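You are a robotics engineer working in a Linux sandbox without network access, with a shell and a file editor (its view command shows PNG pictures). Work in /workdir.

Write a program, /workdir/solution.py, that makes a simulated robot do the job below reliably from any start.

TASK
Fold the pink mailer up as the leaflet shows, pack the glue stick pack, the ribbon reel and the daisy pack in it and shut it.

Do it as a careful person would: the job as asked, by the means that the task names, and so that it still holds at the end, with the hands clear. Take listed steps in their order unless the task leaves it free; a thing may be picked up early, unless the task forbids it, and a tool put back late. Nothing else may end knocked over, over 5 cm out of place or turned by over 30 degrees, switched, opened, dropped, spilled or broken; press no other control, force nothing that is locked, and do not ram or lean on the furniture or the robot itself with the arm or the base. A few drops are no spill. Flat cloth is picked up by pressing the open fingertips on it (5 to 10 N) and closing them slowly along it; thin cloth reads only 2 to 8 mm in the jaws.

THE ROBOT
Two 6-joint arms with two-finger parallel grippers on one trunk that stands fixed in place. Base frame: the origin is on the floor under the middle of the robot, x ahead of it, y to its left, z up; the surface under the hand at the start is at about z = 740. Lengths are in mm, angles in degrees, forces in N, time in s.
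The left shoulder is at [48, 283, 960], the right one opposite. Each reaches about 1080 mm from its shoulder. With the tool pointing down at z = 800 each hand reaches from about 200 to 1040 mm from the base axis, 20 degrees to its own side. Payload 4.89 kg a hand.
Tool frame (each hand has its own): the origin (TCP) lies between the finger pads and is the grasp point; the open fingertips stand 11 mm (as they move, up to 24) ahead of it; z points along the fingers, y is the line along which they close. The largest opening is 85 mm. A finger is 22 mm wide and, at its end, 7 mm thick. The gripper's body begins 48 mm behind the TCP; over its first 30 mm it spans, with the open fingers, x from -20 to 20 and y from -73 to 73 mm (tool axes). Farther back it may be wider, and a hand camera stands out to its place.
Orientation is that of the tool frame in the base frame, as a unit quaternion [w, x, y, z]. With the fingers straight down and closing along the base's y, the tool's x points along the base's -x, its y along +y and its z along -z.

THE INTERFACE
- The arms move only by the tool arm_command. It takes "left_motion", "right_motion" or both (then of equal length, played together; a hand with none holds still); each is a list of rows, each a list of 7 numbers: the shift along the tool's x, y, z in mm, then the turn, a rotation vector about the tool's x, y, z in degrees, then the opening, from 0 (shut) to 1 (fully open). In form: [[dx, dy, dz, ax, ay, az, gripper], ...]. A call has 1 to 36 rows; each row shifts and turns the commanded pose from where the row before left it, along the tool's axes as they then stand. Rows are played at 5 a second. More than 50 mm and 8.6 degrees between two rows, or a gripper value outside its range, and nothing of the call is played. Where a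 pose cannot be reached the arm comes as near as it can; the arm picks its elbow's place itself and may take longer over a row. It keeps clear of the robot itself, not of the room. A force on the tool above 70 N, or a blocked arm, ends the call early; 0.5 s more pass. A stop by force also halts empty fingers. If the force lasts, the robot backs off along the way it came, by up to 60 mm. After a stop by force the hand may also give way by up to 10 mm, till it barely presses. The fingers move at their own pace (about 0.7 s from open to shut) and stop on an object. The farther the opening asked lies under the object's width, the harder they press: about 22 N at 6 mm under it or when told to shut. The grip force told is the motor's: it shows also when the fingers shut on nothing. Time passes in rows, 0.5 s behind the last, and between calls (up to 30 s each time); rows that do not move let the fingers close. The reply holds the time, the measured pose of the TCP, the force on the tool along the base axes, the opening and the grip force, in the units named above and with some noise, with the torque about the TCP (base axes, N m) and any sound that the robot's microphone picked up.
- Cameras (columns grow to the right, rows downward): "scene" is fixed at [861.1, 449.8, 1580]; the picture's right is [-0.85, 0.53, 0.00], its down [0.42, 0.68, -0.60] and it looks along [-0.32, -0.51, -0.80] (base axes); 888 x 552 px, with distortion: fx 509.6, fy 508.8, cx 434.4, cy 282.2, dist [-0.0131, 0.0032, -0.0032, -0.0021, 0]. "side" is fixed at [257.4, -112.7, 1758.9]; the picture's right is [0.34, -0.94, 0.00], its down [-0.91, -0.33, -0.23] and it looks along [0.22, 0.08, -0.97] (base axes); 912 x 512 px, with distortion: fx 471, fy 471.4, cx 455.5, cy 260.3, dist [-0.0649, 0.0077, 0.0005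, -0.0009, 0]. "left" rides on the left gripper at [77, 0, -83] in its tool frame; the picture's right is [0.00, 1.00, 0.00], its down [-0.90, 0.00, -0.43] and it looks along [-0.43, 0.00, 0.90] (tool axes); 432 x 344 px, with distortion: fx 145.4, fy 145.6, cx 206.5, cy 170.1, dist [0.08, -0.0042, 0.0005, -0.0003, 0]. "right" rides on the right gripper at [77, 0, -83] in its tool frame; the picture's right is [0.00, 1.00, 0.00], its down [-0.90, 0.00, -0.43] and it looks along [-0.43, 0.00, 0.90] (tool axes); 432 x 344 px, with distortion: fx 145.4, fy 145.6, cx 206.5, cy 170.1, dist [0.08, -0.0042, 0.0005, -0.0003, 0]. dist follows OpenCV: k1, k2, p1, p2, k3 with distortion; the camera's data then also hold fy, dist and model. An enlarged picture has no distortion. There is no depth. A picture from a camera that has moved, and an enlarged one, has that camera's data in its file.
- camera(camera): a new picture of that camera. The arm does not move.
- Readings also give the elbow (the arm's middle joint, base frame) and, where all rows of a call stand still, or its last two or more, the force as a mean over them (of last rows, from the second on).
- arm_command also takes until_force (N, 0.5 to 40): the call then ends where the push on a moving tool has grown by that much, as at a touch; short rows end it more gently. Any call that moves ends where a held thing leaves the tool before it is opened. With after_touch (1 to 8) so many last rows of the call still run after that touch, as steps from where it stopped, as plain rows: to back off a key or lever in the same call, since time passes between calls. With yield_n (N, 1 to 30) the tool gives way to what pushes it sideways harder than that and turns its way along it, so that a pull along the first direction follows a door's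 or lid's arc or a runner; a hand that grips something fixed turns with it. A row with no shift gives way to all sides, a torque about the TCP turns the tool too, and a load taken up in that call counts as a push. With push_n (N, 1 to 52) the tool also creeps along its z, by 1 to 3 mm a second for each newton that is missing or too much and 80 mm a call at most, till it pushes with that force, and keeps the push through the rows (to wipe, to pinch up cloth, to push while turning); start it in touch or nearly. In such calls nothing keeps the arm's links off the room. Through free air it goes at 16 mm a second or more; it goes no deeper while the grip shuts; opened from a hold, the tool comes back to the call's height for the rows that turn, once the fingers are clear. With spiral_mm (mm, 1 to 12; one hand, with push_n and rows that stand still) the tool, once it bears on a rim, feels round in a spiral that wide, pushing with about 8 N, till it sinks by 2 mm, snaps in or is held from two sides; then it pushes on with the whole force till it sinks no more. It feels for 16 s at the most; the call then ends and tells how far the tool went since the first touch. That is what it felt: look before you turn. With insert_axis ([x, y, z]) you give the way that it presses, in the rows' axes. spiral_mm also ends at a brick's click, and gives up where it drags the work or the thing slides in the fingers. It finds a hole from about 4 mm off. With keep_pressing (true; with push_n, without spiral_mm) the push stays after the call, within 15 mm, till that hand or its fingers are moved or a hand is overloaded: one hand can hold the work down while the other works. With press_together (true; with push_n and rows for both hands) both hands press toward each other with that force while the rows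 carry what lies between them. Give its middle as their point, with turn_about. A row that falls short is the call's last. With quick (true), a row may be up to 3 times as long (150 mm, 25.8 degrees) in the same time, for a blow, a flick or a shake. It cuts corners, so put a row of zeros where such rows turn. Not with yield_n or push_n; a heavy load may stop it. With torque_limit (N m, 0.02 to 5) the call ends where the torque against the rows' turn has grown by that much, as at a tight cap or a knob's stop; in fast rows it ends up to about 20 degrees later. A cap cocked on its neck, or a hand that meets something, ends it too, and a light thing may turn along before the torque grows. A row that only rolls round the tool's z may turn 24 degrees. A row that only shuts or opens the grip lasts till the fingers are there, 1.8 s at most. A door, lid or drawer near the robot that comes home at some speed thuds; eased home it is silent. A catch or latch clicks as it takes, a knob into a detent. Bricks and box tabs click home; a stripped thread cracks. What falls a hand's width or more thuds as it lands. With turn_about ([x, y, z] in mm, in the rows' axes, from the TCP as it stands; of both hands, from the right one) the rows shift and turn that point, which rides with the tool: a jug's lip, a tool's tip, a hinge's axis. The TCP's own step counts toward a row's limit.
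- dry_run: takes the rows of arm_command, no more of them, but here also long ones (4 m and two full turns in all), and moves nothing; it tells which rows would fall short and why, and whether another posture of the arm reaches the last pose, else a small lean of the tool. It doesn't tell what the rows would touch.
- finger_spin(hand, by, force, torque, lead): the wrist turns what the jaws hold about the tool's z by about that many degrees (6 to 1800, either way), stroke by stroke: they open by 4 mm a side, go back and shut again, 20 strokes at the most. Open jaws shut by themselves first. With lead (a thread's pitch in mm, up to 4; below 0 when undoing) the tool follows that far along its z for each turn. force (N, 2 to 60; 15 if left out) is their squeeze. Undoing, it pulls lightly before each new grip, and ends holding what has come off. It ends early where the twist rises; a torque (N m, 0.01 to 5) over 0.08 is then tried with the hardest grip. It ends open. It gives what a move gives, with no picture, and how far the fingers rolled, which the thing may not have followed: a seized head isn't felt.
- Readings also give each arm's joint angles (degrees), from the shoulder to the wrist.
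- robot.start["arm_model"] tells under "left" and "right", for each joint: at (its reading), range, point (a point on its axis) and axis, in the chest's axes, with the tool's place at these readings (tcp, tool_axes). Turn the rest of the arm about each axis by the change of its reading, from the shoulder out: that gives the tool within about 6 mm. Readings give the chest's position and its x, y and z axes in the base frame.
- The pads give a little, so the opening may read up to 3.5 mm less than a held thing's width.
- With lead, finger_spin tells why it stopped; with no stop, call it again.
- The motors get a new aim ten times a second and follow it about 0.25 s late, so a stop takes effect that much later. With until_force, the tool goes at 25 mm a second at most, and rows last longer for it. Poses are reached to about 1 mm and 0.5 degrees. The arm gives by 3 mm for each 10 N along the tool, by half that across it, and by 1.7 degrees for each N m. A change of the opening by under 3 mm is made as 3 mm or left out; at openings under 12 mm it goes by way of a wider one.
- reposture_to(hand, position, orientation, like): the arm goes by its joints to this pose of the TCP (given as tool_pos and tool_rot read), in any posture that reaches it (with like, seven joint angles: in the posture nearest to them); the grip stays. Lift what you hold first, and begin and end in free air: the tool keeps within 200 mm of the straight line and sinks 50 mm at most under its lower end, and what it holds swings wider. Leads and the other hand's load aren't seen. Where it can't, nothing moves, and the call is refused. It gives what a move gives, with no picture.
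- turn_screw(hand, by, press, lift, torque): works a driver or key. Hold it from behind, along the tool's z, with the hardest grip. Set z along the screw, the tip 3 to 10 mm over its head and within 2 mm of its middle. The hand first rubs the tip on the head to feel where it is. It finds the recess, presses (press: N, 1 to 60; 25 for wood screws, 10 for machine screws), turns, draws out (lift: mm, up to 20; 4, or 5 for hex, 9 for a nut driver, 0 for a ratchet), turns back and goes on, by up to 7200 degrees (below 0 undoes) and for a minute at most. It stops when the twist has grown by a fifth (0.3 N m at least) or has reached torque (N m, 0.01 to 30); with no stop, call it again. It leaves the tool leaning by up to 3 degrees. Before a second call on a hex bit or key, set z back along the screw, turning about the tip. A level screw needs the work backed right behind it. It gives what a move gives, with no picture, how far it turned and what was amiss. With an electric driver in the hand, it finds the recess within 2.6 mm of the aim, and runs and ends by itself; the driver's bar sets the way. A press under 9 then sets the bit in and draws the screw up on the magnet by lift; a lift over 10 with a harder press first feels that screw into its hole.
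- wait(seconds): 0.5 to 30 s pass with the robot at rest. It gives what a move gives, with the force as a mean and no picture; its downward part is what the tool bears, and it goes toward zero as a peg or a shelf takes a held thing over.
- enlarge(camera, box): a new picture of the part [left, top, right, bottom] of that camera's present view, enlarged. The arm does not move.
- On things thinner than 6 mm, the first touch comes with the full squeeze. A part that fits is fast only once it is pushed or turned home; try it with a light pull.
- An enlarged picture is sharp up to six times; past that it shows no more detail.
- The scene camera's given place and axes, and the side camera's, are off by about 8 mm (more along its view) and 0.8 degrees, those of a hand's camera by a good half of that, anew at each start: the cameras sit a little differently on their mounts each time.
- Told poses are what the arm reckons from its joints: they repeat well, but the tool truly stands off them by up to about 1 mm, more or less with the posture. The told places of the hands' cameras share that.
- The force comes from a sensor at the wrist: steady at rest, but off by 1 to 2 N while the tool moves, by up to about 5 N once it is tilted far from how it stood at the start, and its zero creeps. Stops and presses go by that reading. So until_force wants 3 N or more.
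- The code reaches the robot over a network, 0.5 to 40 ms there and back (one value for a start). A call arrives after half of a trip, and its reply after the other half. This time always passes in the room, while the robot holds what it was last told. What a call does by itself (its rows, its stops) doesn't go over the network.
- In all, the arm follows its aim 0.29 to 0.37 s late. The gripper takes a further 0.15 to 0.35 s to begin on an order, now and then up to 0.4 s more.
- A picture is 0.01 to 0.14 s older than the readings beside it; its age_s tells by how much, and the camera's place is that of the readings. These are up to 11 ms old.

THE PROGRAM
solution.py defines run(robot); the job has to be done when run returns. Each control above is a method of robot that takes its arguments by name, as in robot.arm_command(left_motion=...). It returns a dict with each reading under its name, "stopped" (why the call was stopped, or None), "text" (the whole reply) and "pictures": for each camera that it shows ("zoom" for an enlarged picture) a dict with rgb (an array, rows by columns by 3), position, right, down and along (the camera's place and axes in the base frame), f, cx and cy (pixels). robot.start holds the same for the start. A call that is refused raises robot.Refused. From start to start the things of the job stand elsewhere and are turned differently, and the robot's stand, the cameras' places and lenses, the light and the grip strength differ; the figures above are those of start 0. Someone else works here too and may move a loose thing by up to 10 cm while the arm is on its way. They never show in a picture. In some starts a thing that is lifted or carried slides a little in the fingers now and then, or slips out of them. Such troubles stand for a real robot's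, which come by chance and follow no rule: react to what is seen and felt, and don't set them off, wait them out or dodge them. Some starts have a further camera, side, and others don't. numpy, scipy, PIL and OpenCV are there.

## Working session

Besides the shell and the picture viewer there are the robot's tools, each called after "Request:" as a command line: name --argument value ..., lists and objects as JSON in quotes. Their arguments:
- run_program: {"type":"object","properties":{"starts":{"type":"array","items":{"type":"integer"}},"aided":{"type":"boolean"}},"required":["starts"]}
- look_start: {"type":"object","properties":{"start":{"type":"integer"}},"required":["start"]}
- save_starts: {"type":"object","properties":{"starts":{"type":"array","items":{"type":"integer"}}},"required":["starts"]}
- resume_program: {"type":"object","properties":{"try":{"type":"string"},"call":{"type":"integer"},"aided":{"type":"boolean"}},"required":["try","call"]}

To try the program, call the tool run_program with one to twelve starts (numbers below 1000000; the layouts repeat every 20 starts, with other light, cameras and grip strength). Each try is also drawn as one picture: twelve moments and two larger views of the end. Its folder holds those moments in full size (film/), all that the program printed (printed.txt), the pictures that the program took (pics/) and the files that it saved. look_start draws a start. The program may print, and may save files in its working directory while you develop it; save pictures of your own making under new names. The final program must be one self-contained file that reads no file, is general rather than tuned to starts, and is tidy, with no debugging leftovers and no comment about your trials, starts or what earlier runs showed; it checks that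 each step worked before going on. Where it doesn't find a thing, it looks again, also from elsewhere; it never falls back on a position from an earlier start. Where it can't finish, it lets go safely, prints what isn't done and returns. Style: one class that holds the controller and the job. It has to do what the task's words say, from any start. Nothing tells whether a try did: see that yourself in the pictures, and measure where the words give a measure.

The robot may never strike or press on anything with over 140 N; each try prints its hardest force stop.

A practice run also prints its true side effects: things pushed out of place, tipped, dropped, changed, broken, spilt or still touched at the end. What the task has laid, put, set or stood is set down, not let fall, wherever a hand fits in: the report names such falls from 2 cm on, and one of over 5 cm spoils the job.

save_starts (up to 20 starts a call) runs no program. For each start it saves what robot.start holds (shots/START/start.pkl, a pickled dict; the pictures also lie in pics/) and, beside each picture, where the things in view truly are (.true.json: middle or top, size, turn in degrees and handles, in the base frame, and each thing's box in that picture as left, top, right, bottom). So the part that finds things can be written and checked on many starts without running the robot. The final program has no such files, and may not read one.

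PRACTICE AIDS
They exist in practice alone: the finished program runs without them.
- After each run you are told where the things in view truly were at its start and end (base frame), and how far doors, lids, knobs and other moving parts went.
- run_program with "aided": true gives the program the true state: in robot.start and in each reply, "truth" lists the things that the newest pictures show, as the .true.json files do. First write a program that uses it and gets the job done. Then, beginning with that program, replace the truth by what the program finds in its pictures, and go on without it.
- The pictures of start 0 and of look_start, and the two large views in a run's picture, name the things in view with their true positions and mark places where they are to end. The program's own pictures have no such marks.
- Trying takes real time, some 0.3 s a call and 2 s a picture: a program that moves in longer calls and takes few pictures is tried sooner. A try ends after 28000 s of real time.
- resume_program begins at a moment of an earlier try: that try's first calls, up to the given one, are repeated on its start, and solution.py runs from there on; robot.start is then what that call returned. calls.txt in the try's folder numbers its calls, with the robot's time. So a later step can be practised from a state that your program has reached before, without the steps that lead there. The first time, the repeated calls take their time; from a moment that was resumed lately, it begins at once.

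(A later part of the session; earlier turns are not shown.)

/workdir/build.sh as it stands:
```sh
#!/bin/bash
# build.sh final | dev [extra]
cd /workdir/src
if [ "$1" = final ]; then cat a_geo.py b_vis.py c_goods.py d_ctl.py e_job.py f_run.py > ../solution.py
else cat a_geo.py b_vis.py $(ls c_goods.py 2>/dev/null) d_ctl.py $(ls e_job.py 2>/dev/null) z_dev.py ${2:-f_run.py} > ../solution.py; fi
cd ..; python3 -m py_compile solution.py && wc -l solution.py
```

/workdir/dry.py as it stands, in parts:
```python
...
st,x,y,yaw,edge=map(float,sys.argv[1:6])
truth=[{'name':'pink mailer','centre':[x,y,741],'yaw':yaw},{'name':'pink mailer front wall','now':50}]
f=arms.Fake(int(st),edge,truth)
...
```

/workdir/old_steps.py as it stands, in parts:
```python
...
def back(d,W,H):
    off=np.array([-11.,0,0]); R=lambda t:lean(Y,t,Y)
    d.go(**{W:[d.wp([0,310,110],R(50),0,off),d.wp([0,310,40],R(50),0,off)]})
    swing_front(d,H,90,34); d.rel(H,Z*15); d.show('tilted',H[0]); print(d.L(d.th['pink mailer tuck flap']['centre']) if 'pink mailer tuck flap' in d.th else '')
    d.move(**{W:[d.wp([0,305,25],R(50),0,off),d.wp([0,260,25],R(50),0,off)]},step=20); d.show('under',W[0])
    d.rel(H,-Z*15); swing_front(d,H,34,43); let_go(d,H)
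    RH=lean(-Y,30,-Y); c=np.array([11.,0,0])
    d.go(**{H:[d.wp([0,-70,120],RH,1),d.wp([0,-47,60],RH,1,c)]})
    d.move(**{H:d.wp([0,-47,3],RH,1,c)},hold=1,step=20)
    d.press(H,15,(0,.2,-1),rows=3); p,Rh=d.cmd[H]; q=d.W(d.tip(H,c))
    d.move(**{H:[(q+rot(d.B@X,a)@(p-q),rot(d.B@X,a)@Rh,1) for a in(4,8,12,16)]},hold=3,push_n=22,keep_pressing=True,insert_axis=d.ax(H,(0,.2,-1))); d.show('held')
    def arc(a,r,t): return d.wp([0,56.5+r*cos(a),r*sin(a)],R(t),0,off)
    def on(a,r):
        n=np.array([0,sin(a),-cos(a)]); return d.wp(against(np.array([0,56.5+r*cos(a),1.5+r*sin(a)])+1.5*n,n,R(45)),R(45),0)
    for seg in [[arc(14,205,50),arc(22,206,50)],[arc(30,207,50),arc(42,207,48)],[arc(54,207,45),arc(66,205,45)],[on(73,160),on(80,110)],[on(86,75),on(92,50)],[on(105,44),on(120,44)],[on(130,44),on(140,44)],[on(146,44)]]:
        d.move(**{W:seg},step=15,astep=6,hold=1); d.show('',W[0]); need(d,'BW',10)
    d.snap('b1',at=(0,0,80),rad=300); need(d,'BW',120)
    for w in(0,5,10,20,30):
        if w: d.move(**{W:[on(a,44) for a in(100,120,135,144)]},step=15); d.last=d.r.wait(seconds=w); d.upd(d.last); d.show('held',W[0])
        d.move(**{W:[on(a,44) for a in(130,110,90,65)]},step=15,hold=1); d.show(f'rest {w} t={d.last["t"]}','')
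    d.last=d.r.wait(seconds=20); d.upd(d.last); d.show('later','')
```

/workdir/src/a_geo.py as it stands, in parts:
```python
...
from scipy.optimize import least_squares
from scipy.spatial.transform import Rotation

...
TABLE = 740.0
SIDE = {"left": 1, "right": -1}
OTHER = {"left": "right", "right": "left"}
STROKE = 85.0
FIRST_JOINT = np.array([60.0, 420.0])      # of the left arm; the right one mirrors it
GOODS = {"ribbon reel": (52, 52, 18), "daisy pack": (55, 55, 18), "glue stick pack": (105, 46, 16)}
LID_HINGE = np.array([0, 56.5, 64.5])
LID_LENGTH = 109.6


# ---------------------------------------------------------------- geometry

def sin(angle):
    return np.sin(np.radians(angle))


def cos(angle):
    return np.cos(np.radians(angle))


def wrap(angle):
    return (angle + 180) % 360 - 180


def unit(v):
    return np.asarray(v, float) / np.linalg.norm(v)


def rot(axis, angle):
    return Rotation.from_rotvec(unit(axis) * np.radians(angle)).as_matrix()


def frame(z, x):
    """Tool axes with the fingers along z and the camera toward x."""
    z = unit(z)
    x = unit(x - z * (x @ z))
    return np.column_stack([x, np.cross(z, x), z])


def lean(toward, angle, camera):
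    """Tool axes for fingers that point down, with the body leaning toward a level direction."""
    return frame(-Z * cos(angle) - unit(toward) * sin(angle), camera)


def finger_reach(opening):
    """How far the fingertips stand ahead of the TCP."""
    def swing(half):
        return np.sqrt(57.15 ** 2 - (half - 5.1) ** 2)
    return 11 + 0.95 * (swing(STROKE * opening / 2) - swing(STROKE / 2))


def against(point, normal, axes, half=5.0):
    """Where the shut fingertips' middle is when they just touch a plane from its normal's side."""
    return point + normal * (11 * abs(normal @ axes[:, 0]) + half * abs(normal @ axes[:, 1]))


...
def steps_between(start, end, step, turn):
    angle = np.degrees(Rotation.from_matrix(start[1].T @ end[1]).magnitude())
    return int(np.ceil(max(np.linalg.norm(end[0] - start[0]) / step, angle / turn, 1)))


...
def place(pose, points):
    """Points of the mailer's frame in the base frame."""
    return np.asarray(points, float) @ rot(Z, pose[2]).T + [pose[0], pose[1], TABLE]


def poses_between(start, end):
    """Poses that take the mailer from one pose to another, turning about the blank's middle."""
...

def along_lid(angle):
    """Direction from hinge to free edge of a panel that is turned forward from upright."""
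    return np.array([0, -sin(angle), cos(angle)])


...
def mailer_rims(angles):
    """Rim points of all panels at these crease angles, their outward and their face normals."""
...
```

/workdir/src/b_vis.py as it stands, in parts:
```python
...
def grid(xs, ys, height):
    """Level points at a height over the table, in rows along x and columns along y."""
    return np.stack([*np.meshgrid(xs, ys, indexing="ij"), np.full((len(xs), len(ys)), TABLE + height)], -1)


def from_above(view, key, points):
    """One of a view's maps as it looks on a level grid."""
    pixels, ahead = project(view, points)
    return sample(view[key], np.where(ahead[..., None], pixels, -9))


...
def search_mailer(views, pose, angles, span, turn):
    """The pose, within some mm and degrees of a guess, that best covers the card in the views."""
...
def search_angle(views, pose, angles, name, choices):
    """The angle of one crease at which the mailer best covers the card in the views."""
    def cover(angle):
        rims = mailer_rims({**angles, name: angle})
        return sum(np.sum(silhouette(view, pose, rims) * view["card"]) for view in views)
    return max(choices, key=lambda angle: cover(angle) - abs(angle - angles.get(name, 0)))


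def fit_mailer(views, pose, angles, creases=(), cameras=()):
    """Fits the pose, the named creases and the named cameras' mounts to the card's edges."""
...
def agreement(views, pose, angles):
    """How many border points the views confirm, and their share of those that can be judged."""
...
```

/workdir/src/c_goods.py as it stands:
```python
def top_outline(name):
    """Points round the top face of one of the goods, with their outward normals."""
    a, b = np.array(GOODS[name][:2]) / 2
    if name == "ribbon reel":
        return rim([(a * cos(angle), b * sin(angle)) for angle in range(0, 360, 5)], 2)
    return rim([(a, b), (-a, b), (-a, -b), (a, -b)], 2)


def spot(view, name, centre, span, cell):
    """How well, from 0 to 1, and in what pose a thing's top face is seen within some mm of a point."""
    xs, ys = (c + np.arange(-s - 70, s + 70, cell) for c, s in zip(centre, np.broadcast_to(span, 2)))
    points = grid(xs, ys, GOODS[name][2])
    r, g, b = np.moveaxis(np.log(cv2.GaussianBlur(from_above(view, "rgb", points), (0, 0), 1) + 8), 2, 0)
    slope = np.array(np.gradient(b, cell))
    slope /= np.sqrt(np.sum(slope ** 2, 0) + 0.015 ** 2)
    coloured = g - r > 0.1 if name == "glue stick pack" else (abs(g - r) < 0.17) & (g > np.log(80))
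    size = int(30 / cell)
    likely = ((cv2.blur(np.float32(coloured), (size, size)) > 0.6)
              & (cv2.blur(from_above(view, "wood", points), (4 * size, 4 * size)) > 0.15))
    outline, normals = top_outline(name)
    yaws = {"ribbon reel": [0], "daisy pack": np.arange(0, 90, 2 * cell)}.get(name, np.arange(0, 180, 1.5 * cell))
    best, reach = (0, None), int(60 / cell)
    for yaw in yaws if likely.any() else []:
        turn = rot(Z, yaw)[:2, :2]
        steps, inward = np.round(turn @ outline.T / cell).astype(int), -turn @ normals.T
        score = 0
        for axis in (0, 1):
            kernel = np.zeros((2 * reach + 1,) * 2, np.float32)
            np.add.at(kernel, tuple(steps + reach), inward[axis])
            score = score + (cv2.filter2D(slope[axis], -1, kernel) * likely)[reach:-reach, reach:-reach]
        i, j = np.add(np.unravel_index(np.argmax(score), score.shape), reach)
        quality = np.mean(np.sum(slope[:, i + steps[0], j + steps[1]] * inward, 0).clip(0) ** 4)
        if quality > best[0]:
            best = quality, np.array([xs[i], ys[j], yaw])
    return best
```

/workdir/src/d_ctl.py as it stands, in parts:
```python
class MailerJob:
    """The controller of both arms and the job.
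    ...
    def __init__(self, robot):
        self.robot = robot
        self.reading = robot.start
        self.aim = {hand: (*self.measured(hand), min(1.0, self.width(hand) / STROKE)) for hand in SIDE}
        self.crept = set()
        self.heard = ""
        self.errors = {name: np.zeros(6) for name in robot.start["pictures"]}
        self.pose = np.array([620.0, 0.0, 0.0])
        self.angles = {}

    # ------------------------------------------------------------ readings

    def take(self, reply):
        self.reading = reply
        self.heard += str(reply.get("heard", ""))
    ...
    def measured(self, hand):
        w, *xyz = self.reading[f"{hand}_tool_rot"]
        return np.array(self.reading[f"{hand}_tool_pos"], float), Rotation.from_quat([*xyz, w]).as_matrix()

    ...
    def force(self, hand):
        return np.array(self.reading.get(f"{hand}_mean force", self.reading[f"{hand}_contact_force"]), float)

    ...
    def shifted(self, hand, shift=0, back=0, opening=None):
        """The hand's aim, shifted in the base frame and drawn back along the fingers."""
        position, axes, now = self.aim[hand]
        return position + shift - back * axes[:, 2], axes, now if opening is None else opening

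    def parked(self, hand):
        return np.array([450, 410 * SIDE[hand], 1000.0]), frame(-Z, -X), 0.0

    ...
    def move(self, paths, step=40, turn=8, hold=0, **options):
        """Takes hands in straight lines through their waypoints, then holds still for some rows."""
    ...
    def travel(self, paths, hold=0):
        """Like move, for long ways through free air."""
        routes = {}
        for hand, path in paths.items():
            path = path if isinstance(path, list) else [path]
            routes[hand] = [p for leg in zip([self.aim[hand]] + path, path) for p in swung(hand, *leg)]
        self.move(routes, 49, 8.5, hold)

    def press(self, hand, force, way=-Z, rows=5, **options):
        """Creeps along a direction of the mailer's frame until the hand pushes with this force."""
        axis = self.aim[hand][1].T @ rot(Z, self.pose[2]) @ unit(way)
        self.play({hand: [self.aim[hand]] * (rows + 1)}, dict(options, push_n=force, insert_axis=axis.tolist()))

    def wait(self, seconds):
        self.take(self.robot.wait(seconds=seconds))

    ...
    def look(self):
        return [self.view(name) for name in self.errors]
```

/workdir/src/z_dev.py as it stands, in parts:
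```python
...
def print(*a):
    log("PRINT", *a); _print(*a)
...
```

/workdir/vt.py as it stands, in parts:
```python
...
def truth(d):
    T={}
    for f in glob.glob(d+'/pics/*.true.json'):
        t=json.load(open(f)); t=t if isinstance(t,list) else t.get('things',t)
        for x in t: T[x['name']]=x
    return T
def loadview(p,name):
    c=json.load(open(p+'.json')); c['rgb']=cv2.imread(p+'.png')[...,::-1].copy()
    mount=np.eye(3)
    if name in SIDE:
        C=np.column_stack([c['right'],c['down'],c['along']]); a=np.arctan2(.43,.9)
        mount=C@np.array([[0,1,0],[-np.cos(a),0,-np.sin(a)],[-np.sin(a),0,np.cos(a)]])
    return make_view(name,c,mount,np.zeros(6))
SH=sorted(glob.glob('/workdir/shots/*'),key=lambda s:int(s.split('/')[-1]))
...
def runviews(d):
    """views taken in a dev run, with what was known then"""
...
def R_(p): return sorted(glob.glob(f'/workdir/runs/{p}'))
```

View /workdir/v/g.jpg

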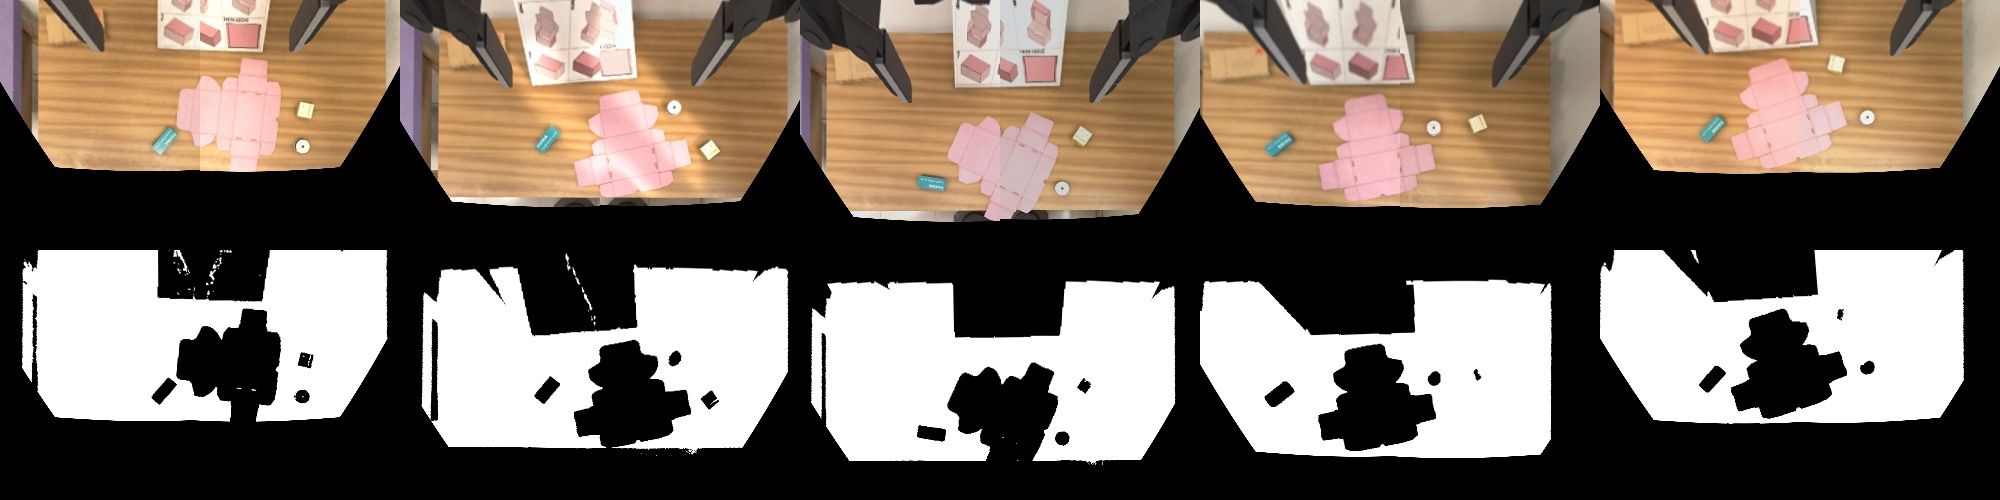

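```bash
cd /workdir && for r in 030 031 032 033 034 035 036 037 038 039; do echo "== $r"; sed -n '/^def run/,$p' runs/${r}_*/solution.py | cut -c1-260; done; cat runs/034*/log.txt | cut -c1-170 | head -70
```

```text
== 030
def run(robot):
    d=Dev(robot); d.o=np.array([590,-90,740.]); d.g['right']=0; d.g['left']=0
    back2(d,'right','left',1); carry(d,'right',(620,0),-90)
    ears(d,'left'); side(d,'right','left')
    print(d.last['t'],time.time()-d.t0)
== 031
def run(robot):
    d=Dev(robot); d.o=np.array([620,0,740.]); d.B=rot(Z,-90); d.g['right']=0; d.g['left']=0
    ears(d,'left'); side(d,'right','left')
    print(d.last['t'],time.time()-d.t0)
== 032
def run(robot):
    d=Dev(robot); d.o=np.array([590,-90,740.]); d.g['right']=0; d.g['left']=0
    back2(d,'right','left',1); carry(d,'right',(620,0),-90)
    ears(d,'left'); side(d,'right','left')
    print(d.last['t'],time.time()-d.t0)
== 033
def run(robot):
    d=Dev(robot); d.o=np.array([620,0,740.]); d.B=rot(Z,-90); d.g['right']=0; d.g['left']=0
    B='left'; s=-1; g=.14
    at=lambda y,z,t,g:d.wp([95*s,y,z],lean(-Y,t,-Y),g)
    d.move(left=at(-5,32,0,g),hold=3); d.show('open','l')
    d.move(left=at(5,20,0,g),step=5,hold=1); d.show('drag','l')
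    d.move(left=[at(15,24,32,g)],astep=5); d.show('lean','l')
    for z in(19,16,13,10):
        d.move(left=at(15,z,32,g),hold=2); d.show(z,'l')
    d.snap('s1',at=(90*s,0,50),rad=160)
    d.move(left=at(15,10,32,0),hold=3); d.show('sq','l')
    d.move(**{B:d.back_off(B,0,.3)},hold=2); d.move(**{B:d.up(B,110)}); d.show('side',''); d.snap('s2',at=(60*s,0,50),rad=160)
== 034
def run(robot):
    d=Dev(robot); d.o=np.array([590,-90,740.]); d.g['right']=0; d.g['left']=0
    back2(d,'right','left',1); carry(d,'right',(620,0),-90)
    ears(d,'left'); side(d,'right','left')
    print(d.last['t'],time.time()-d.t0)
== 035
def run(robot):
    d=Dev(robot); d.o=np.array([620,0,740.]); d.B=rot(Z,-90); d.g['right']=0
    A,B='right','left'; s=-1; R=lambda t:lean(s*X,t,-Y); y=-5
    def at(x,z,t,g,f=1): return d.wp([s*x,y,z],R(t),g,np.array([0,f*s*(42.5*g+3),0]))
    d.show('start')
    for g,z in((.38,40),(.33,30),(.33,20),(.3,14),(.12,14),(0,14)):
        d.move(**{B:at(103,z,0,max(g,.12),-1)[:2]+(g,)},hold=3); d.show('',B[0])
    d.snap('s1',at=(90*s,0,50),rad=160)
    d.rel(B,[0,0,5],hold=2); d.show('up',B[0])
    d.rel(B,[0,0,-10],hold=2); d.show('down',B[0])
    d.move(**{B:d.back_off(B,0,.4)},hold=2); d.move(**{B:d.back_off(B,90)}); d.show('side',''); d.snap('s2',at=(60*s,0,50),rad=160)
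== 036
def run(robot):
    d=Dev(robot); d.o=np.array([620,0,740.]); d.B=rot(Z,-90); d.g['right']=0
    A,B='right','left'; s=-1; R=lambda t:lean(s*X,t,-Y); y=-5
    def at(x,z,t,g,f=1): return d.wp([s*x,y,z],R(t),g,np.array([0,f*s*(42.5*g+3),0]))
    G=.5
    for seg in[[at(103,50,40,G,-1),at(103,50,20,G,-1),at(103,48,0,G,-1)],[at(103,z,0,g,-1) for g,z in((.38,40),(.33,30),(.33,20),(.3,14))]]:
        d.move(**{B:seg},step=12,astep=6,hold=1); d.show('',B[0])
    lock(d,B)
    release(d,A,90); d.move(**{A:fw_pose(d,A,90,0,0,150)})
    ears(d,A); side(d,B,A,lambda t:wall_pose(d,B,12*t))
    d.snap('s1',at=(0,0,50),rad=220)
== 037
def run(robot):
    d=Dev(robot); d.o=np.array([620,0,740.]); d.B=rot(Z,-90); d.g['right']=0; d.g['left']=0
    A,B='right','left'; W=['RWT','LWT','BW','FW']
    d.show('start',ang=W)
    for dz in(-8,-11,-14,-17):
        d.move(**{A:wall_pose(d,A,dz=dz)},hold=2); d.show(dz,'r',W)
    d.move(**{A:wall_pose(d,A,dz=-1),B:wall_pose(d,B,dz=-1)},hold=1); d.show('',ang=W)
    d.move(**{A:wall_pose(d,A,g=.3),B:wall_pose(d,B,g=.3)},hold=3); d.show('open',ang=W)
    d.move(**{A:wall_pose(d,A,z=80,g=.3),B:wall_pose(d,B,z=80,g=.3)},hold=1)
    d.move(**{A:wall_pose(d,A,z=72),B:wall_pose(d,B,z=72)},hold=3)
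    for z in(66,63,60,57):
        d.move(**{A:wall_pose(d,A,z=z),B:wall_pose(d,B,z=z)},hold=2); d.show(z,ang=W)
    d.move(**{A:wall_pose(d,A,z=90),B:wall_pose(d,B,z=90)},hold=3); d.show('off',ang=W)
    d.go(left=park('left'),right=park('right'))
    d.snap('s1',at=(0,0,50),rad=220)
== 038
def run(robot):
    d=Dev(robot); d.o=np.array([619,0,740.]); d.B=rot(Z,-90); d.g['right']=0; d.g['left']=0
    flap(d,'right','left')
    pack(d,'right','ribbon reel',52,18,(-15,-8),'x',3,-48)
    pack(d,'right','daisy pack',55,18,(25,-8),'x',3)
    pack(d,'left','glue stick pack',46,16,(-10,-8),'y',21)
    d.snap('p1',at=(0,0,50),rad=220)
    wings(d); shut(d,'right')
== 039
def run(robot):
    d=Dev(robot); d.o=np.array([619,0,740.]); d.B=rot(Z,-90); d.g['right']=0; d.g['left']=0
    wings(d); shut(d,'right')
[1] over | l 0.6,19.8,39.3 F 2.5,3.4,2.5 | r 54.5,-82.9,17.3 F -0.4,-4.6,-0.3 w2.8 box -2,-2,2,1d,1 BW=136 FW=34 LBE=-1 L=1 RBE=-1 TF=1
[2] 150 | l 0.9,15.1,33.9 F -0.5,8.6,12.1 e 0.8,0.8,5.0 | r 54.7,-84.0,17.8 F 1.0,-7.6,-1.2 e -0.1,-1.6,0.3 w2.8 box -2,-4,1,1d,0 BW=143 FW=33 LBE=-12 L=1 RBE=-12 TF=1
[3] 158 | l 0.8,11.9,29.8 F -2.9,10.7,18.2 e 0.8,1.4,7.7 | r 55.0,-84.1,17.7 F 0.8,-7.8,-1.8 e -0.0,-1.7,0.3 w2.8 box -2,-4,1,1d,0 BW=148 FW=33 LBE=-23 L=-2 RBE=-23
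[4] 165 | l 1.1,10.2,27.0 F -3.9,11.2,21.8 e 1.1,1.5,9.3 | r 55.1,-84.1,17.7 F 1.1,-7.9,-2.3 e 0.1,-1.7,0.3 w2.8 box -1,-4,1,1d,0 BW=151 FW=33 LBE=-33 L=-6 RBE=-33
[4] held | l 1.2,8.5,22.7 F -1.0,4.4,12.7 e 1.2,-0.4,5.1 | r 55.4,-83.1,17.0 F 1.6,-6.3,-2.6 w3.2 box -1,-4,2,1d,0 BW=155 FW=33 LBE=-56 L=-12 RBE=-56 TF=-2
[5] rest box -2,-2,3,1d,1 BW=94 FW=33 LBE=-31 RBE=-31 TF=-2
[5] later box -2,-2,3,1d,1 BW=94 FW=33 LBE=-31 RBE=-31 TF=-2
[6] A up box 0,1,3,0d,1 BW=89 FW=89 LBE=-31 RBE=-31 ROW=1 TF=-1
   resync left [-0.1 -0.8 -1.9]
[7] back box 0,1,4,0d,1 BW=89 FW=89 LBE=-31 RBE=-31 ROW=1 TF=-1
[8] carried | r 54.4,-56.6,31.4 F 1.0,0.7,1.8 w2.8 box -1,1,3,0d,1 BW=89 FW=89 LBE=-31 RBE=-31 ROW=1 TF=-1
[10] ear | l -125.0,31.7,16.4 F -1.8,2.5,-1.2 box -2,-1,3,1d,1 BW=89 FW=89 LBE=57 RBE=-31 ROW=1 TF=-1
   resync left [-1.4 -0.4  1.2]
[11] ear | l -65.0,34.5,13.2 F -0.3,0.2,-0.8 box -1,1,3,0d,1 BW=85 FW=89 LBE=158 RBE=-31 ROW=1 TF=-1
[12] rest box -1,1,3,0d,1 BW=85 FW=89 LBE=87 RBE=-31 ROW=1 TF=-1
[14] ear | l -126.0,-33.4,26.1 F -0.5,-1.6,-0.8 box 0,2,3,-1d,1 BW=85 FW=89 LBE=87 LFE=53 RBE=-31 ROW=1 TF=-1
[15] ear | l -63.1,-33.4,26.5 F -1.1,0.8,-0.2 box -1,0,3,0d,1 BW=85 FW=89 LBE=87 LFE=164 RBE=-31 ROW=1 TF=-1
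[16] rest box -1,0,3,0d,1 BW=85 FW=89 LBE=87 LFE=90 RBE=-31 ROW=1 TF=-1
[19] under | l -215.6,-3.9,21.7 F -5.2,1.6,9.5 e -2.1,1.1,2.2 box -2,-2,72,0d,0 BW=85 FW=34 LBE=87 LFE=90 RBE=-30 TF=-1
[20] down | r 54.5,-56.8,32.1 F 1.3,-0.4,1.4 w2.8 box -2,0,3,0d,1 BW=85 FW=89 LBE=87 LFE=90 LIW=5 LOW=11 LWT=6 RBE=-28 ROW=1 TF=-1
[21]  | l -146.9,-4.8,70.2 F -1.7,0.9,-1.9 w42.5 box -2,1,3,0d,1 BW=85 FW=89 LBE=87 LFE=90 LIW=5 LOW=66 LWT=6 RBE=-28 ROW=1 TF=-1
[22]  | l -91.4,-4.2,69.1 F -4.1,1.7,0.5 w44.0 box 0,1,2,0d,0 BW=85 FW=89 LBE=91 LFE=90 LIW=11 LOW=90 LWT=28 RBE=-28 ROW=1 TF=-1
[23]  | l -80.3,-4.2,58.5 F -1.5,1.1,2.2 w44.0 box -1,0,2,0d,0 BW=85 FW=89 LBE=90 LFE=90 LIW=9 LOW=90 LWT=81 RBE=-28 ROW=1 TF=-1
[24]  | l -78.7,-4.7,48.2 F 0.1,0.2,2.6 w43.2 box -1,0,2,0d,0 BW=85 FW=89 LBE=90 LFE=90 LIW=19 LOW=90 LWT=95 RBE=-28 ROW=1 TF=-1
   (left the tool; again)
[26]  | l -85.3,-4.6,40.7 F 0.6,-0.3,2.2 w30.5 box -1,0,2,0d,0 BW=86 FW=89 LBE=90 LFE=90 LIW=38 LOW=90 LWT=98 RBE=-28 TF=-1
[27]  | l -90.4,-5.1,35.7 F -0.5,0.7,3.9 e 0.2,-0.1,1.6 w20.5 box -1,0,2,0d,0 BW=86 FW=89 LBE=90 LFE=90 LIW=58 LOW=90 LWT=99 RBE=-28 TF=-1
[28]  | l -93.0,-5.0,35.0 F 3.8,-1.2,6.7 e 1.6,-0.1,2.9 w18.8 box -2,0,1,0d,0 BW=86 FW=89 LBE=89 LFE=89 LIW=63 LOW=89 LWT=98 RBE=-28 TF=-1
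[29]  | l -93.1,-5.0,35.0 F 3.7,-1.3,7.2 e 1.5,-0.1,2.9 w18.8 box -2,0,1,0d,0 BW=86 FW=89 LBE=89 LFE=89 LIW=64 LOW=89 LWT=98 RBE=-28 TF=-1
   resync left [ 2.  -0.4  3.3]
   resync left [-0.3  0.4 -3.6]
[33] side box -1,0,2,0d,0 BW=86 FW=89 LBE=87 LFE=89 LIW=35 LOW=51 LWT=57 RBE=-28 TF=-1
208.4 389.7074134349823
```

```bash
cd /workdir && python3 - <<'EOF'
s=open('src/c_goods.py').read()
s+='''

def table_top(views, pose):
    """The table's near edge, where the things at its far side begin, and points well within its free top."""
    points = grid(np.arange(200, 1200, 5), np.arange(-800, 800, 5), 0)
    free = np.max([from_above(view, "wood", points) for view in views if view["name"] in SIDE], 0) > 0.5
    free = free.astype(np.uint8)
    blank = (place(pose, mailer_rims({})[0]) - points[0, 0])[:, 1::-1] / 5
    cv2.fillConvexPoly(free, cv2.convexHull(np.round(blank).astype(np.int32)), 1)
    free = cv2.morphologyEx(free, cv2.MORPH_OPEN, np.ones((7, 7), np.uint8))
    outline = max(cv2.findContours(free, cv2.RETR_EXTERNAL, cv2.CHAIN_APPROX_NONE)[0], key=cv2.contourArea)
    free = cv2.drawContours(np.zeros_like(free), [outline], 0, 1, cv2.FILLED)
    free = cv2.morphologyEx(free, cv2.MORPH_CLOSE, np.ones((19, 19), np.uint8))
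    xs, ys = points[:, 0, 0], points[0, :, 1]
    near = np.percentile(xs[np.argmax(free[:, abs(ys) < 400], 0)], 60)
    far = np.percentile(xs[::-1][np.argmax(free[::-1, abs(ys) < 250], 0)], 10)
    inner = (5 * cv2.distanceTransform(free, cv2.DIST_L2, 5) > 75) & (points[..., 0] < far - 60)
    return near, far, points[::3, ::3][inner[::3, ::3]][:, :2]
'''
open('src/c_goods.py','w').write(s)
s=open('src/a_geo.py').read()
s=s.replace('GOODS = {"ribbon reel": (52, 52, 18), "daisy pack": (55, 55, 18), "glue stick pack": (105, 46, 16)}','''GOODS = {"glue stick pack": (105, 46, 16), "ribbon reel": (52, 52, 18), "daisy pack": (55, 55, 18)}
PACKED = {"glue stick pack": (0, 0, 3), "ribbon reel": (-35, 0, 19), "daisy pack": (33, 0, 19)}
UPRIGHT_REACH = 860.0                      # from the first joint, with the fingers straight down''')
s=s.replace('''def along_lid(angle):''','''def stretch(hand, point):
    """Level distance of a point from the hand's first joint."""
    return np.linalg.norm(np.asarray(point)[..., :2] - FIRST_JOINT * [1, SIDE[hand]], axis=-1)


def along_lid(angle):''')
open('src/a_geo.py','w').write(s)
s=open('src/d_ctl.py').read()
s=s.replace('''        self.angles = {}
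''','''        self.angles = {}
        self.goods = {}
        self.near = self.far = self.free = None
        self.holder = self.helper = None
        self.carried = None
''')
open('src/d_ctl.py','w').write(s)
EOF
cat > src/e_job.py <<'EOF'

    def look_around(self, shift=0):
        """Views from two stations over the mailer, with the hands turned differently."""
        x = np.clip(place(self.pose, 60 * Y)[0], 540, 740) + shift
        height = 1060 if self.angles.get("back") else 1000
        self.travel({hand: (np.array([x, 130 * side, height]), frame(-Z, side * Y), 1.0)
                     for hand, side in SIDE.items()}, 2)
        views = self.look()
        self.travel({hand: (np.array([x - 50, 170 * side, 1080]), frame(-Z, -X), 1.0)
                     for hand, side in SIDE.items()}, 2)
        return views + self.look()

    def survey(self):
        """Finds the flat blank, and by it how the cameras sit; then the table's free top and the goods."""
        views = [self.view(name, picture) for name, picture in self.robot.start["pictures"].items()]
        self.pose = search_mailer(views, self.pose, {}, 300, 180)
        for shift in (0, 50, -40):
            views = self.look_around(shift)
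            pose = search_mailer(views, self.pose, {}, *((300, 180) if shift else (120, 30)))
            pose, _ = fit_mailer(views, pose, {}, cameras=list(self.errors))
            confirmed, share = agreement(views, pose, {})
            if confirmed > 400 and share > 0.9:
                self.pose, self.errors = pose, {view["name"]: view["error"] for view in views}
                self.near, self.far, self.free = table_top(views, pose)
                for name in GOODS:
                    self.find(name, views)
                return
        raise RuntimeError("the flat mailer was not found")

    def locate(self, *creases, views=None):
        """Finds the mailer anew, with the angles of some creases.  Gives how far it has moved."""
        views = views or self.look()
        pose, angles = self.pose, dict(self.angles)
        for span in (0, 130):
            if span:
                pose = search_mailer(views, self.pose, self.angles, span, 30)
            for name in creases:
                angles[name] = search_angle(views, pose, angles, name, range(*CREASE_RANGES[name.split()[-1]], 8))
            pose, angles = fit_mailer(views, pose, angles, creases)
            confirmed, share = agreement(views, pose, angles)
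            if confirmed > 60 and share > 0.88:
                corners = [[-95, -56, 0], [95, -56, 0], [95, 56, 0], [-95, 56, 0]]
                moved = np.linalg.norm(place(pose, corners) - place(self.pose, corners), axis=1).max()
                self.pose, self.angles = pose, angles
                return moved
        raise RuntimeError("the mailer does not look as it should")

    def find(self, name, views=()):
        """Looks for one of the goods on the whole table, from further places if need be."""
        for shift in (0, 80, -40, None):
            for view in views[::-1]:
                quality, pose = spot(view, name, (self.near + 280, 0), (320, 620), 3)
                if quality > 0.68:
                    self.goods[name] = pose
                    return
            if shift is not None:
                views = self.look_around(shift)
        raise RuntimeError(f"the {name} was not found")

    def sight(self, hand, name):
        """Looks at one of the goods from above.  Tells whether it lies where it was thought to."""
        before = self.goods[name]
        quality, pose = spot(self.view(hand), name, before[:2], 130, 1.5)
        if quality < 0.68:
            self.move({hand: self.shifted(hand, 150 * Z)})
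            self.find(name, self.look())
            return False
        self.goods[name] = pose
        return np.linalg.norm(pose[:2] - before[:2]) < 4 and abs((pose[2] - before[2] + 45) % 90 - 45) < 5

    # ------------------------------------------------------------ the goods

    def grip_on(self, name, height=0):
        """The hand and the waypoint for one of the goods, with the fingers clear of the others."""
        x, y, yaw = self.goods[name]
        width = GOODS[name][1]
        hand = "left" if y > 0 else "right"
        tilt = np.clip((stretch(hand, (x, y)) - UPRIGHT_REACH) / 3, 0, 25)
        inward = unit([*(FIRST_JOINT * [1, SIDE[hand]] - (x, y)), 0])
        others = [rim_on_table(other, pose) for other, pose in self.goods.items() if other != name]

        def merit(camera):
            fingers = (x, y) + np.outer([-1, 1], np.cross(Z, camera)[:2]) * (width / 2 + 15)
            room = min([np.linalg.norm(points[:, None] - fingers, axis=2).min() for points in others] + [25])
            return room + 4 * camera @ inward

        period = {"ribbon reel": 15, "daisy pack": 90}.get(name, 180)
        camera = max((rot(Z, yaw + turn) @ X for turn in range(0, 360, period)), key=merit)
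        axes = lean(camera * np.sign(camera @ inward), tilt, camera)
        tip = np.array([x, y, TABLE + height + 5 + 11 * sin(tilt)])
        return hand, (tip - axes[:, 2] * finger_reach(width / STROKE), axes, (width + 22) / STROKE)

    def holds(self, hand, name):
        return abs(self.width(hand) - GOODS[name][1] + 1) < 5

    def pick(self, name):
        """Takes one of the goods off the table, following it if it has been moved.  Gives the hand."""
        hand, height = None, 130
        for _ in range(9):
            wanted, (position, axes, _) = self.grip_on(name, height)
            if wanted != hand:
                self.stand_by()
                hand = wanted
            self.travel({hand: (position, axes, 1.0)}, 2)
            steady = self.sight(hand, name)
            if steady and height < 130:
                grip = self.grip_on(name)[1]
                self.move({hand: self.grip_on(name, 22)[1]}, 20)
                self.move({hand: grip}, 10, until_force=10)
                if np.linalg.norm(self.measured(hand)[0] - grip[0]) < 4:
                    self.move({hand: (*grip[:2], (GOODS[name][1] - 10) / STROKE)}, hold=4)
                    if self.holds(hand, name):
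                        self.carried = hand, name, grip
                        self.move({hand: self.shifted(hand, 30 * Z)}, 15)
                        return hand
                self.move({hand: self.shifted(hand, opening=1.0)}, hold=2)
                self.move({hand: self.shifted(hand, 70 * Z)})
            height = 130 if self.measured(hand)[0][2] > TABLE + 200 else 65
        raise RuntimeError(f"the {name} could not be gripped")

    def set_down(self, position, axes):
        """Lowers what is carried until it rests, a little under a TCP position at the latest, and lets go."""
        hand, name, _ = self.carried
        if not self.holds(hand, name):
            raise RuntimeError(f"the {name} slipped from the fingers")
        closed = self.aim[hand][2]
        self.move({hand: (position + 18 * Z, axes, closed)}, 20)
        self.move({hand: (position - 2 * Z, axes, closed)}, 5, until_force=4)
        if self.measured(hand)[0][2] > position[2] + 12:
            raise RuntimeError(f"something is in the way of the {name}")
        self.move({hand: self.shifted(hand, opening=(GOODS[name][1] + 5) / STROKE)}, hold=3)
        self.carried = None
        self.move({hand: self.shifted(hand, 90 * Z)}, 20)

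    def handy(self, name, places, taken):
        """Which places leave one of the goods within easy reach and clear of some points."""
        gaps = cKDTree(taken).query(places)[0] - np.hypot(*GOODS[name][:2]) / 2
        reach = np.minimum(stretch("left", places), stretch("right", places))
        return (gaps > 12) & (abs(places[..., 1]) > 230) & (reach < UPRIGHT_REACH)

    def put_aside(self, name, taken):
        """Moves one of the goods to the nearest free place where it is handy."""
        hand = self.pick(name)
        here, (position, axes, _) = self.goods[name], self.carried[2]
        fit = np.all([self.handy(name, self.free + 18 * np.array(way), taken) for way in AROUND], 0)
        fit &= (self.free[:, 1] * SIDE[hand] > 0) & (abs(self.free[:, 1]) < 500)
        for other, pose in self.goods.items():
            if other != name:
                fit &= np.linalg.norm(self.free - pose[:2], axis=1) > 60 + (GOODS[name][0] + GOODS[other][0]) / 2
        if not fit.any():
            raise RuntimeError(f"there is no room for the {name}")
        there = min(self.free[fit], key=lambda point: np.linalg.norm(point - here[:2]))
        position = position + [*(there - here[:2]), 0]
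        self.move({hand: (position + 30 * Z, axes, self.aim[hand][2])}, 30)
        self.set_down(position, axes)
        self.goods[name] = np.r_[there, here[2]]

    def pack(self, name):
        """Lays one of the goods in the box: the long pack on the floor, the other two on that."""
        box = place(self.pose, mailer_rims(self.angles)[0])[:, :2]
        if not self.handy(name, self.goods[name][:2], box):
            self.put_aside(name, box)
        self.stand_by()
        self.locate("lid")
        hand = self.pick(name)
        if self.aim[hand][1][2, 2] > -cos(4):
            self.set_down(*self.carried[2][:2])
            return self.pack(name)
        side, closed = -SIDE[hand], self.aim[hand][2]
        axes = frame(-Z, side * X if GOODS[name][0] > STROKE else -Y)

        def over(x, y, bottom):
            return (*self.at([x, y, bottom + 5], axes, GOODS[name][1] / STROKE)[:2], closed)

        x, y, z = PACKED[name]
        self.travel({hand: over(side * 220, -8, 30)})
        if not self.holds(hand, name):
            raise RuntimeError(f"the {name} slipped from the fingers")
        self.move({hand: [over(side * 190, -8, 82), over(x, -8, 82), over(x, y, 50)]}, 30)
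        self.set_down(*over(x, y, z)[:2])
        del self.goods[name]
        self.travel({hand: [over(x, -20, 130), over(side * 200, -60, 170)]})

    # ------------------------------------------------------------ making room

    def work_poses(self):
        """Where the mailer is to lie for its back wall (sideways) and for the rest (lid away)."""
        side = SIDE[self.holder]
        return (np.array([np.clip(600, self.near + 110, self.far - 270), 90 * side, 90 + 90 * side]),
                np.array([np.clip(600, self.near + 100, self.far - 190), 0, -90]))

    def route(self, target):
        """Poses that lead to a target; the turn comes last where it would sweep the far side's things."""
        outline = mailer_rims(self.angles)[0]
        poses = poses_between(self.pose, target)
        if max(place(pose, outline)[:, 0].max() for pose in poses) > self.far - 15:
            shift = place(target, 60 * Y) - place(self.pose, 60 * Y)
            poses = poses_between(self.pose, self.pose + shift) + poses_between(self.pose + shift, target)
        return poses

    def make_room(self):
        """Shares out the hands' parts, and clears the goods from the ways of the blank and the hands."""
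        self.holder = "right" if abs(wrap(self.pose[2])) < 90 else "left"
        self.helper = OTHER[self.holder]
        sideways, away = self.work_poses()
        outline = mailer_rims({})[0]
        low = outline[outline[:, 1] < 120]
        taken = np.vstack([place(pose, outline) for pose in [self.pose] + self.route(sideways)]
                          + [place(pose, low) for pose in poses_between(sideways, away)]
                          + [place(self.pose, [[x, -145, 0] for x in (-40, 0, 40)]),
                             place(away, [[x, y, 0] for x in range(-390, 391, 20) for y in (-35, 25)])])[:, :2]
        for name in sorted(GOODS, key=lambda name: -abs(self.goods[name][1])):
            if not self.handy(name, self.goods[name][:2], taken):
                self.put_aside(name, taken)

    def stand_by(self, *hands):
        """Takes these hands, or both, up and to their own sides."""
        hands = [hand for hand in hands or SIDE if np.linalg.norm(self.aim[hand][0] - self.parked(hand)[0]) > 5]
        if hands:
            self.travel({hand: [self.shifted(hand, max(0, 900 - self.aim[hand][0][2]) * Z), self.parked(hand)]
                         for hand in hands}, 1)

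    # ------------------------------------------------------------ the front wall

    def at_front(self, angle, rise=0, opening=0.0, reach=30.5):
        """The holder's waypoint on the front wall, when that stands at an angle."""
        side, swing = -SIDE[self.holder], rot(X, 90 - angle)
        return self.at([55 * side, -56.5, 1.5 + rise] + swing @ Z * reach,
                       swing @ lean(side * X, 15, -side * X), opening)

    def pinches(self, hand, least=1.5, most=5.5):
        return self.aim[hand][2] == 0 and least < self.width(hand) < most

    def expect_card(self, hand, what):
        if not self.pinches(hand):
            raise RuntimeError(f"the {what} is not between the fingers")

    def hold_blank(self):
        """Presses the helper's open fingers on the base, following the blank if it has been moved."""
        axes = lean(Y, 28, Y)
        for _ in range(4):
            self.make_room()
            self.stand_by(self.holder)
            self.travel({self.helper: [self.at([0, 32, 150], axes, 1), self.at([0, 32, 50], axes, 1)]}, 2)
            if self.locate("front") < 12:
                self.move({self.helper: self.at([0, 32, 8], axes, 1)}, 20, hold=1)
                self.press(self.helper, 40, (0, -0.3, -1), keep_pressing=True)
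                if self.locate("front") < 12:
                    return
            self.move({self.helper: self.shifted(self.helper, 100 * Z)})
        raise RuntimeError("the blank does not lie still")

    def raise_front(self):
        """Levers the front wall up by its edge, pushes it upright from behind and pinches it."""
        self.hold_blank()
        hand, side = self.holder, -SIDE[self.holder]
        axes, edge, hinge, table = lean(Y, 1, -Y), -11 * X, -56.5, 0

        def at(y, z):
            return self.at([28 * side, y, z], axes, 0, edge)

        def arc(angle, radius, drop=0):
            return at(hinge - radius * cos(angle), table + radius * sin(angle) - drop)

        self.travel({hand: [at(-135, 150), at(-126, 70)]})
        if self.angles["front"] < 12:
            self.move({hand: at(-125, 2)}, 20, hold=1)
            self.press(hand, 3, rows=4)
            self.move({hand: (self.measured(hand)[0] + 0.6 * Z, self.measured(hand)[1], 0)})
            for _ in range(4):
                self.press(hand, 17, Y, rows=6)
                if self.force(hand) @ rot(Z, self.pose[2]) @ Y < -12:
                    break
            _, y, table = self.tip(hand, edge)
            if abs(y + 119.4) > 7:
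                raise RuntimeError("the front wall's edge was not felt")
            hinge = y + 62.9
            self.move({hand: [arc(angle, 58.4) for angle in (3, 7, 11, *range(15, 51, 5))]}, hold=1)
        self.move({hand: [at(-123, 44), at(-123, 9)]}, 15)
        self.move({hand: [arc(angle, 62.9, 15) for angle in range(22, 55, 8)] + [at(-78, 40), at(-60, 42)]},
                  10, hold=1)
        self.angles["front"] = 35
        grip = lean(side * X, 15, -side * X)
        self.travel({hand: [at(-105, 42), at(-110, 75), self.at([65 * side, -85, 75], grip, 0.8)]})
        self.move({hand: [self.at([55 * side, y, 31], grip, opening)
                          for y, opening in ((-85, 0.8), (-70, 0.6), (-56, 0.45))]}, 15)
        self.move({hand: [self.at([55 * side, y, 32], grip, opening)
                          for y, opening in ((-53.5, 0.3), (-53.5, 0.2), (-55.5, 0.1), (-56.5, 0))]}, hold=4)
        self.expect_card(hand, "front wall")
        self.angles["front"] = 90
        self.move({self.helper: self.at([0, 50, 70], lean(Y, 28, Y), 1)})
        self.stand_by(self.helper)

    def hold_front(self):
        """Pinches the front wall, unless it is held already, and sets it upright."""
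        hand = self.holder
        if not self.pinches(hand):
            angle = np.clip(self.angles["front"], 40, 90)
            self.travel({hand: [self.at_front(angle, 50, 0.45, 95), self.at_front(angle, 0, 0.45, 80)]})
            self.move({hand: self.at_front(angle, 0, 0.45)}, 20)
            self.move({hand: self.at_front(angle)}, hold=4)
            self.expect_card(hand, "front wall")
            self.move({hand: [self.at_front(a) for a in np.linspace(angle, 90, 6)[1:]]}, hold=1)
            self.angles["front"] = 90

    def release_front(self, angle, opening=0.3):
        self.move({self.holder: self.at_front(angle, 0, opening)}, hold=2)
        self.move({self.holder: self.at_front(angle, 0, opening, 90)})
        self.angles["front"] = 50

    def check_front_grip(self, *creases):
        """Takes a new grip on the front wall if the mailer has shifted in the fingers."""
        for _ in range(3):
            self.expect_card(self.holder, "front wall")
            self.locate(*creases)
            position, axes, _ = self.at_front(90)
            if steps_between(self.measured(self.holder), (position, axes), 4, 3) == 1:
                return
            self.move({self.holder: self.shifted(self.holder, opening=0.3)}, hold=2)
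            self.move({self.holder: self.shifted(self.holder, back=60)}, hold=2)
            self.angles["front"] = 50
            self.locate("front", *creases)
            self.hold_front()
        raise RuntimeError("the front wall does not sit square in the fingers")

    def carry(self, target, *creases):
        """Slides the mailer over the table to a pose, by its front wall."""
        self.hold_front()
        poses, path = self.route(target), []
        for self.pose in poses:
            path.append(self.at_front(90))
        self.move({self.holder: path}, hold=2)
        self.check_front_grip(*creases)

    # ------------------------------------------------------------ the back wall

    def under_lid(self, angle, radius, tilt):
        """The helper's waypoint with its fingertips' edge at polar coordinates about the back crease."""
        return self.at([0, 56.5 + radius * cos(angle), radius * sin(angle)], lean(Y, tilt, Y), 0, -11 * X)

    def on_back(self, angle, radius, tilt):
        """The helper's waypoint on the outside of the back wall, when that stands at an angle."""
        axes, normal = lean(Y, tilt, Y), along_lid(angle - 180)
        return self.at(against([0, 56.5, 1.5] + radius * along_lid(angle - 90) + 1.5 * normal, normal, axes), axes)

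    def raise_back(self):
        """Lifts the blank to get a finger under the lid, then holds the base down and swings the lid up."""
        holder, helper = self.holder, self.helper
        self.carry(self.work_poses()[0], "back")
        self.travel({helper: [self.under_lid(22.7, 286, 60), self.under_lid(9.7, 267, 60)]})
        if self.angles["back"] < 30:
            self.move({holder: [self.at_front(90 - 58 * t, 90 * t) for t in np.linspace(0, 1, 8)[1:]]}, hold=2)
            self.expect_card(holder, "front wall")
            self.move({helper: self.under_lid(12.7, 204.5, 60)})
            self.move({holder: [self.at_front(32 + 8 * t, 90 - 90 * t) for t in (0.25, 0.5, 0.75, 1)]}, 25)
            self.release_front(40)
            axes = lean(-Y, 20, -Y)
            self.travel({holder: [self.at([0, -50, 110], axes, 1), self.at([0, -15, 50], axes, 1)]})
            self.move({holder: self.at([0, -12, 8], axes, 1)}, 15)
            self.press(holder, 30, (0, 0.2, -1), keep_pressing=True)
            swing = [20, 32, 44, 56, 68, 80, 92, 92, 78, 64, 50, 36]
            self.move({helper: [self.under_lid(a, 202, np.interp(a, [56, 80], [60, 55])) for a in swing]}, 25, 6, 1)
            self.angles["back"] = 42
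            self.move({holder: self.at([0, -35, 100], axes, 1)}, hold=1)
            self.locate("front", "back")
            if self.angles["back"] < 25:
                raise RuntimeError("the back wall did not come up")
            self.hold_front()
        else:
            self.move({helper: self.under_lid(25, 202, 60)})
        self.move({helper: [self.under_lid(*p) for p in ((50, 200, 60), (62, 195, 60), (74, 160, 58), (84, 110, 54))]
                   + [self.on_back(95, 55, 48)]}, 20, hold=1)
        self.crease_back()

    def crease_back(self):
        """Folds the back wall far over and holds it there, so that it springs back no farther than upright."""
        holder, helper = self.holder, self.helper
        self.move({holder: [self.at_front(angle) for angle in (78, 66, 54, 42, 32)],
                   helper: [self.on_back(angle, 52, tilt)
                            for angle, tilt in ((99, 48), (104, 47), (112, 45), (124, 40), (138, 35))]}, 15, hold=1)
        for angle in (150, 158, 165):
            self.move({helper: self.on_back(angle, 50, 24)}, hold=3)
        self.wait(20)
        self.move({helper: [self.on_back(*p) for p in ((135, 52, 35), (120, 52, 42), (100, 52, 48), (70, 55, 55))]
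                   + [self.under_lid(39, 95, 55)]}, 20)
        self.move({holder: [self.at_front(angle) for angle in (43, 55, 65, 75, 83, 90)],
                   helper: self.shifted(helper, back=60)})
        self.stand_by(helper)
        self.angles.update({"back": 89, "left back ear": -30, "right back ear": -30})
        self.check_front_grip("back")
        if self.angles["back"] < 82:
            raise RuntimeError("the back wall does not stay upright")

    # ------------------------------------------------------------ the ears and the side walls

    def on_ear(self, hand, end, angle, back=0, aside=0):
        """The waypoint that holds the back (end 1) or front (end -1) ear of the hand's side at an angle."""
        side = -SIDE[hand]
        along = np.array([side * cos(angle), -end * sin(angle), 0])
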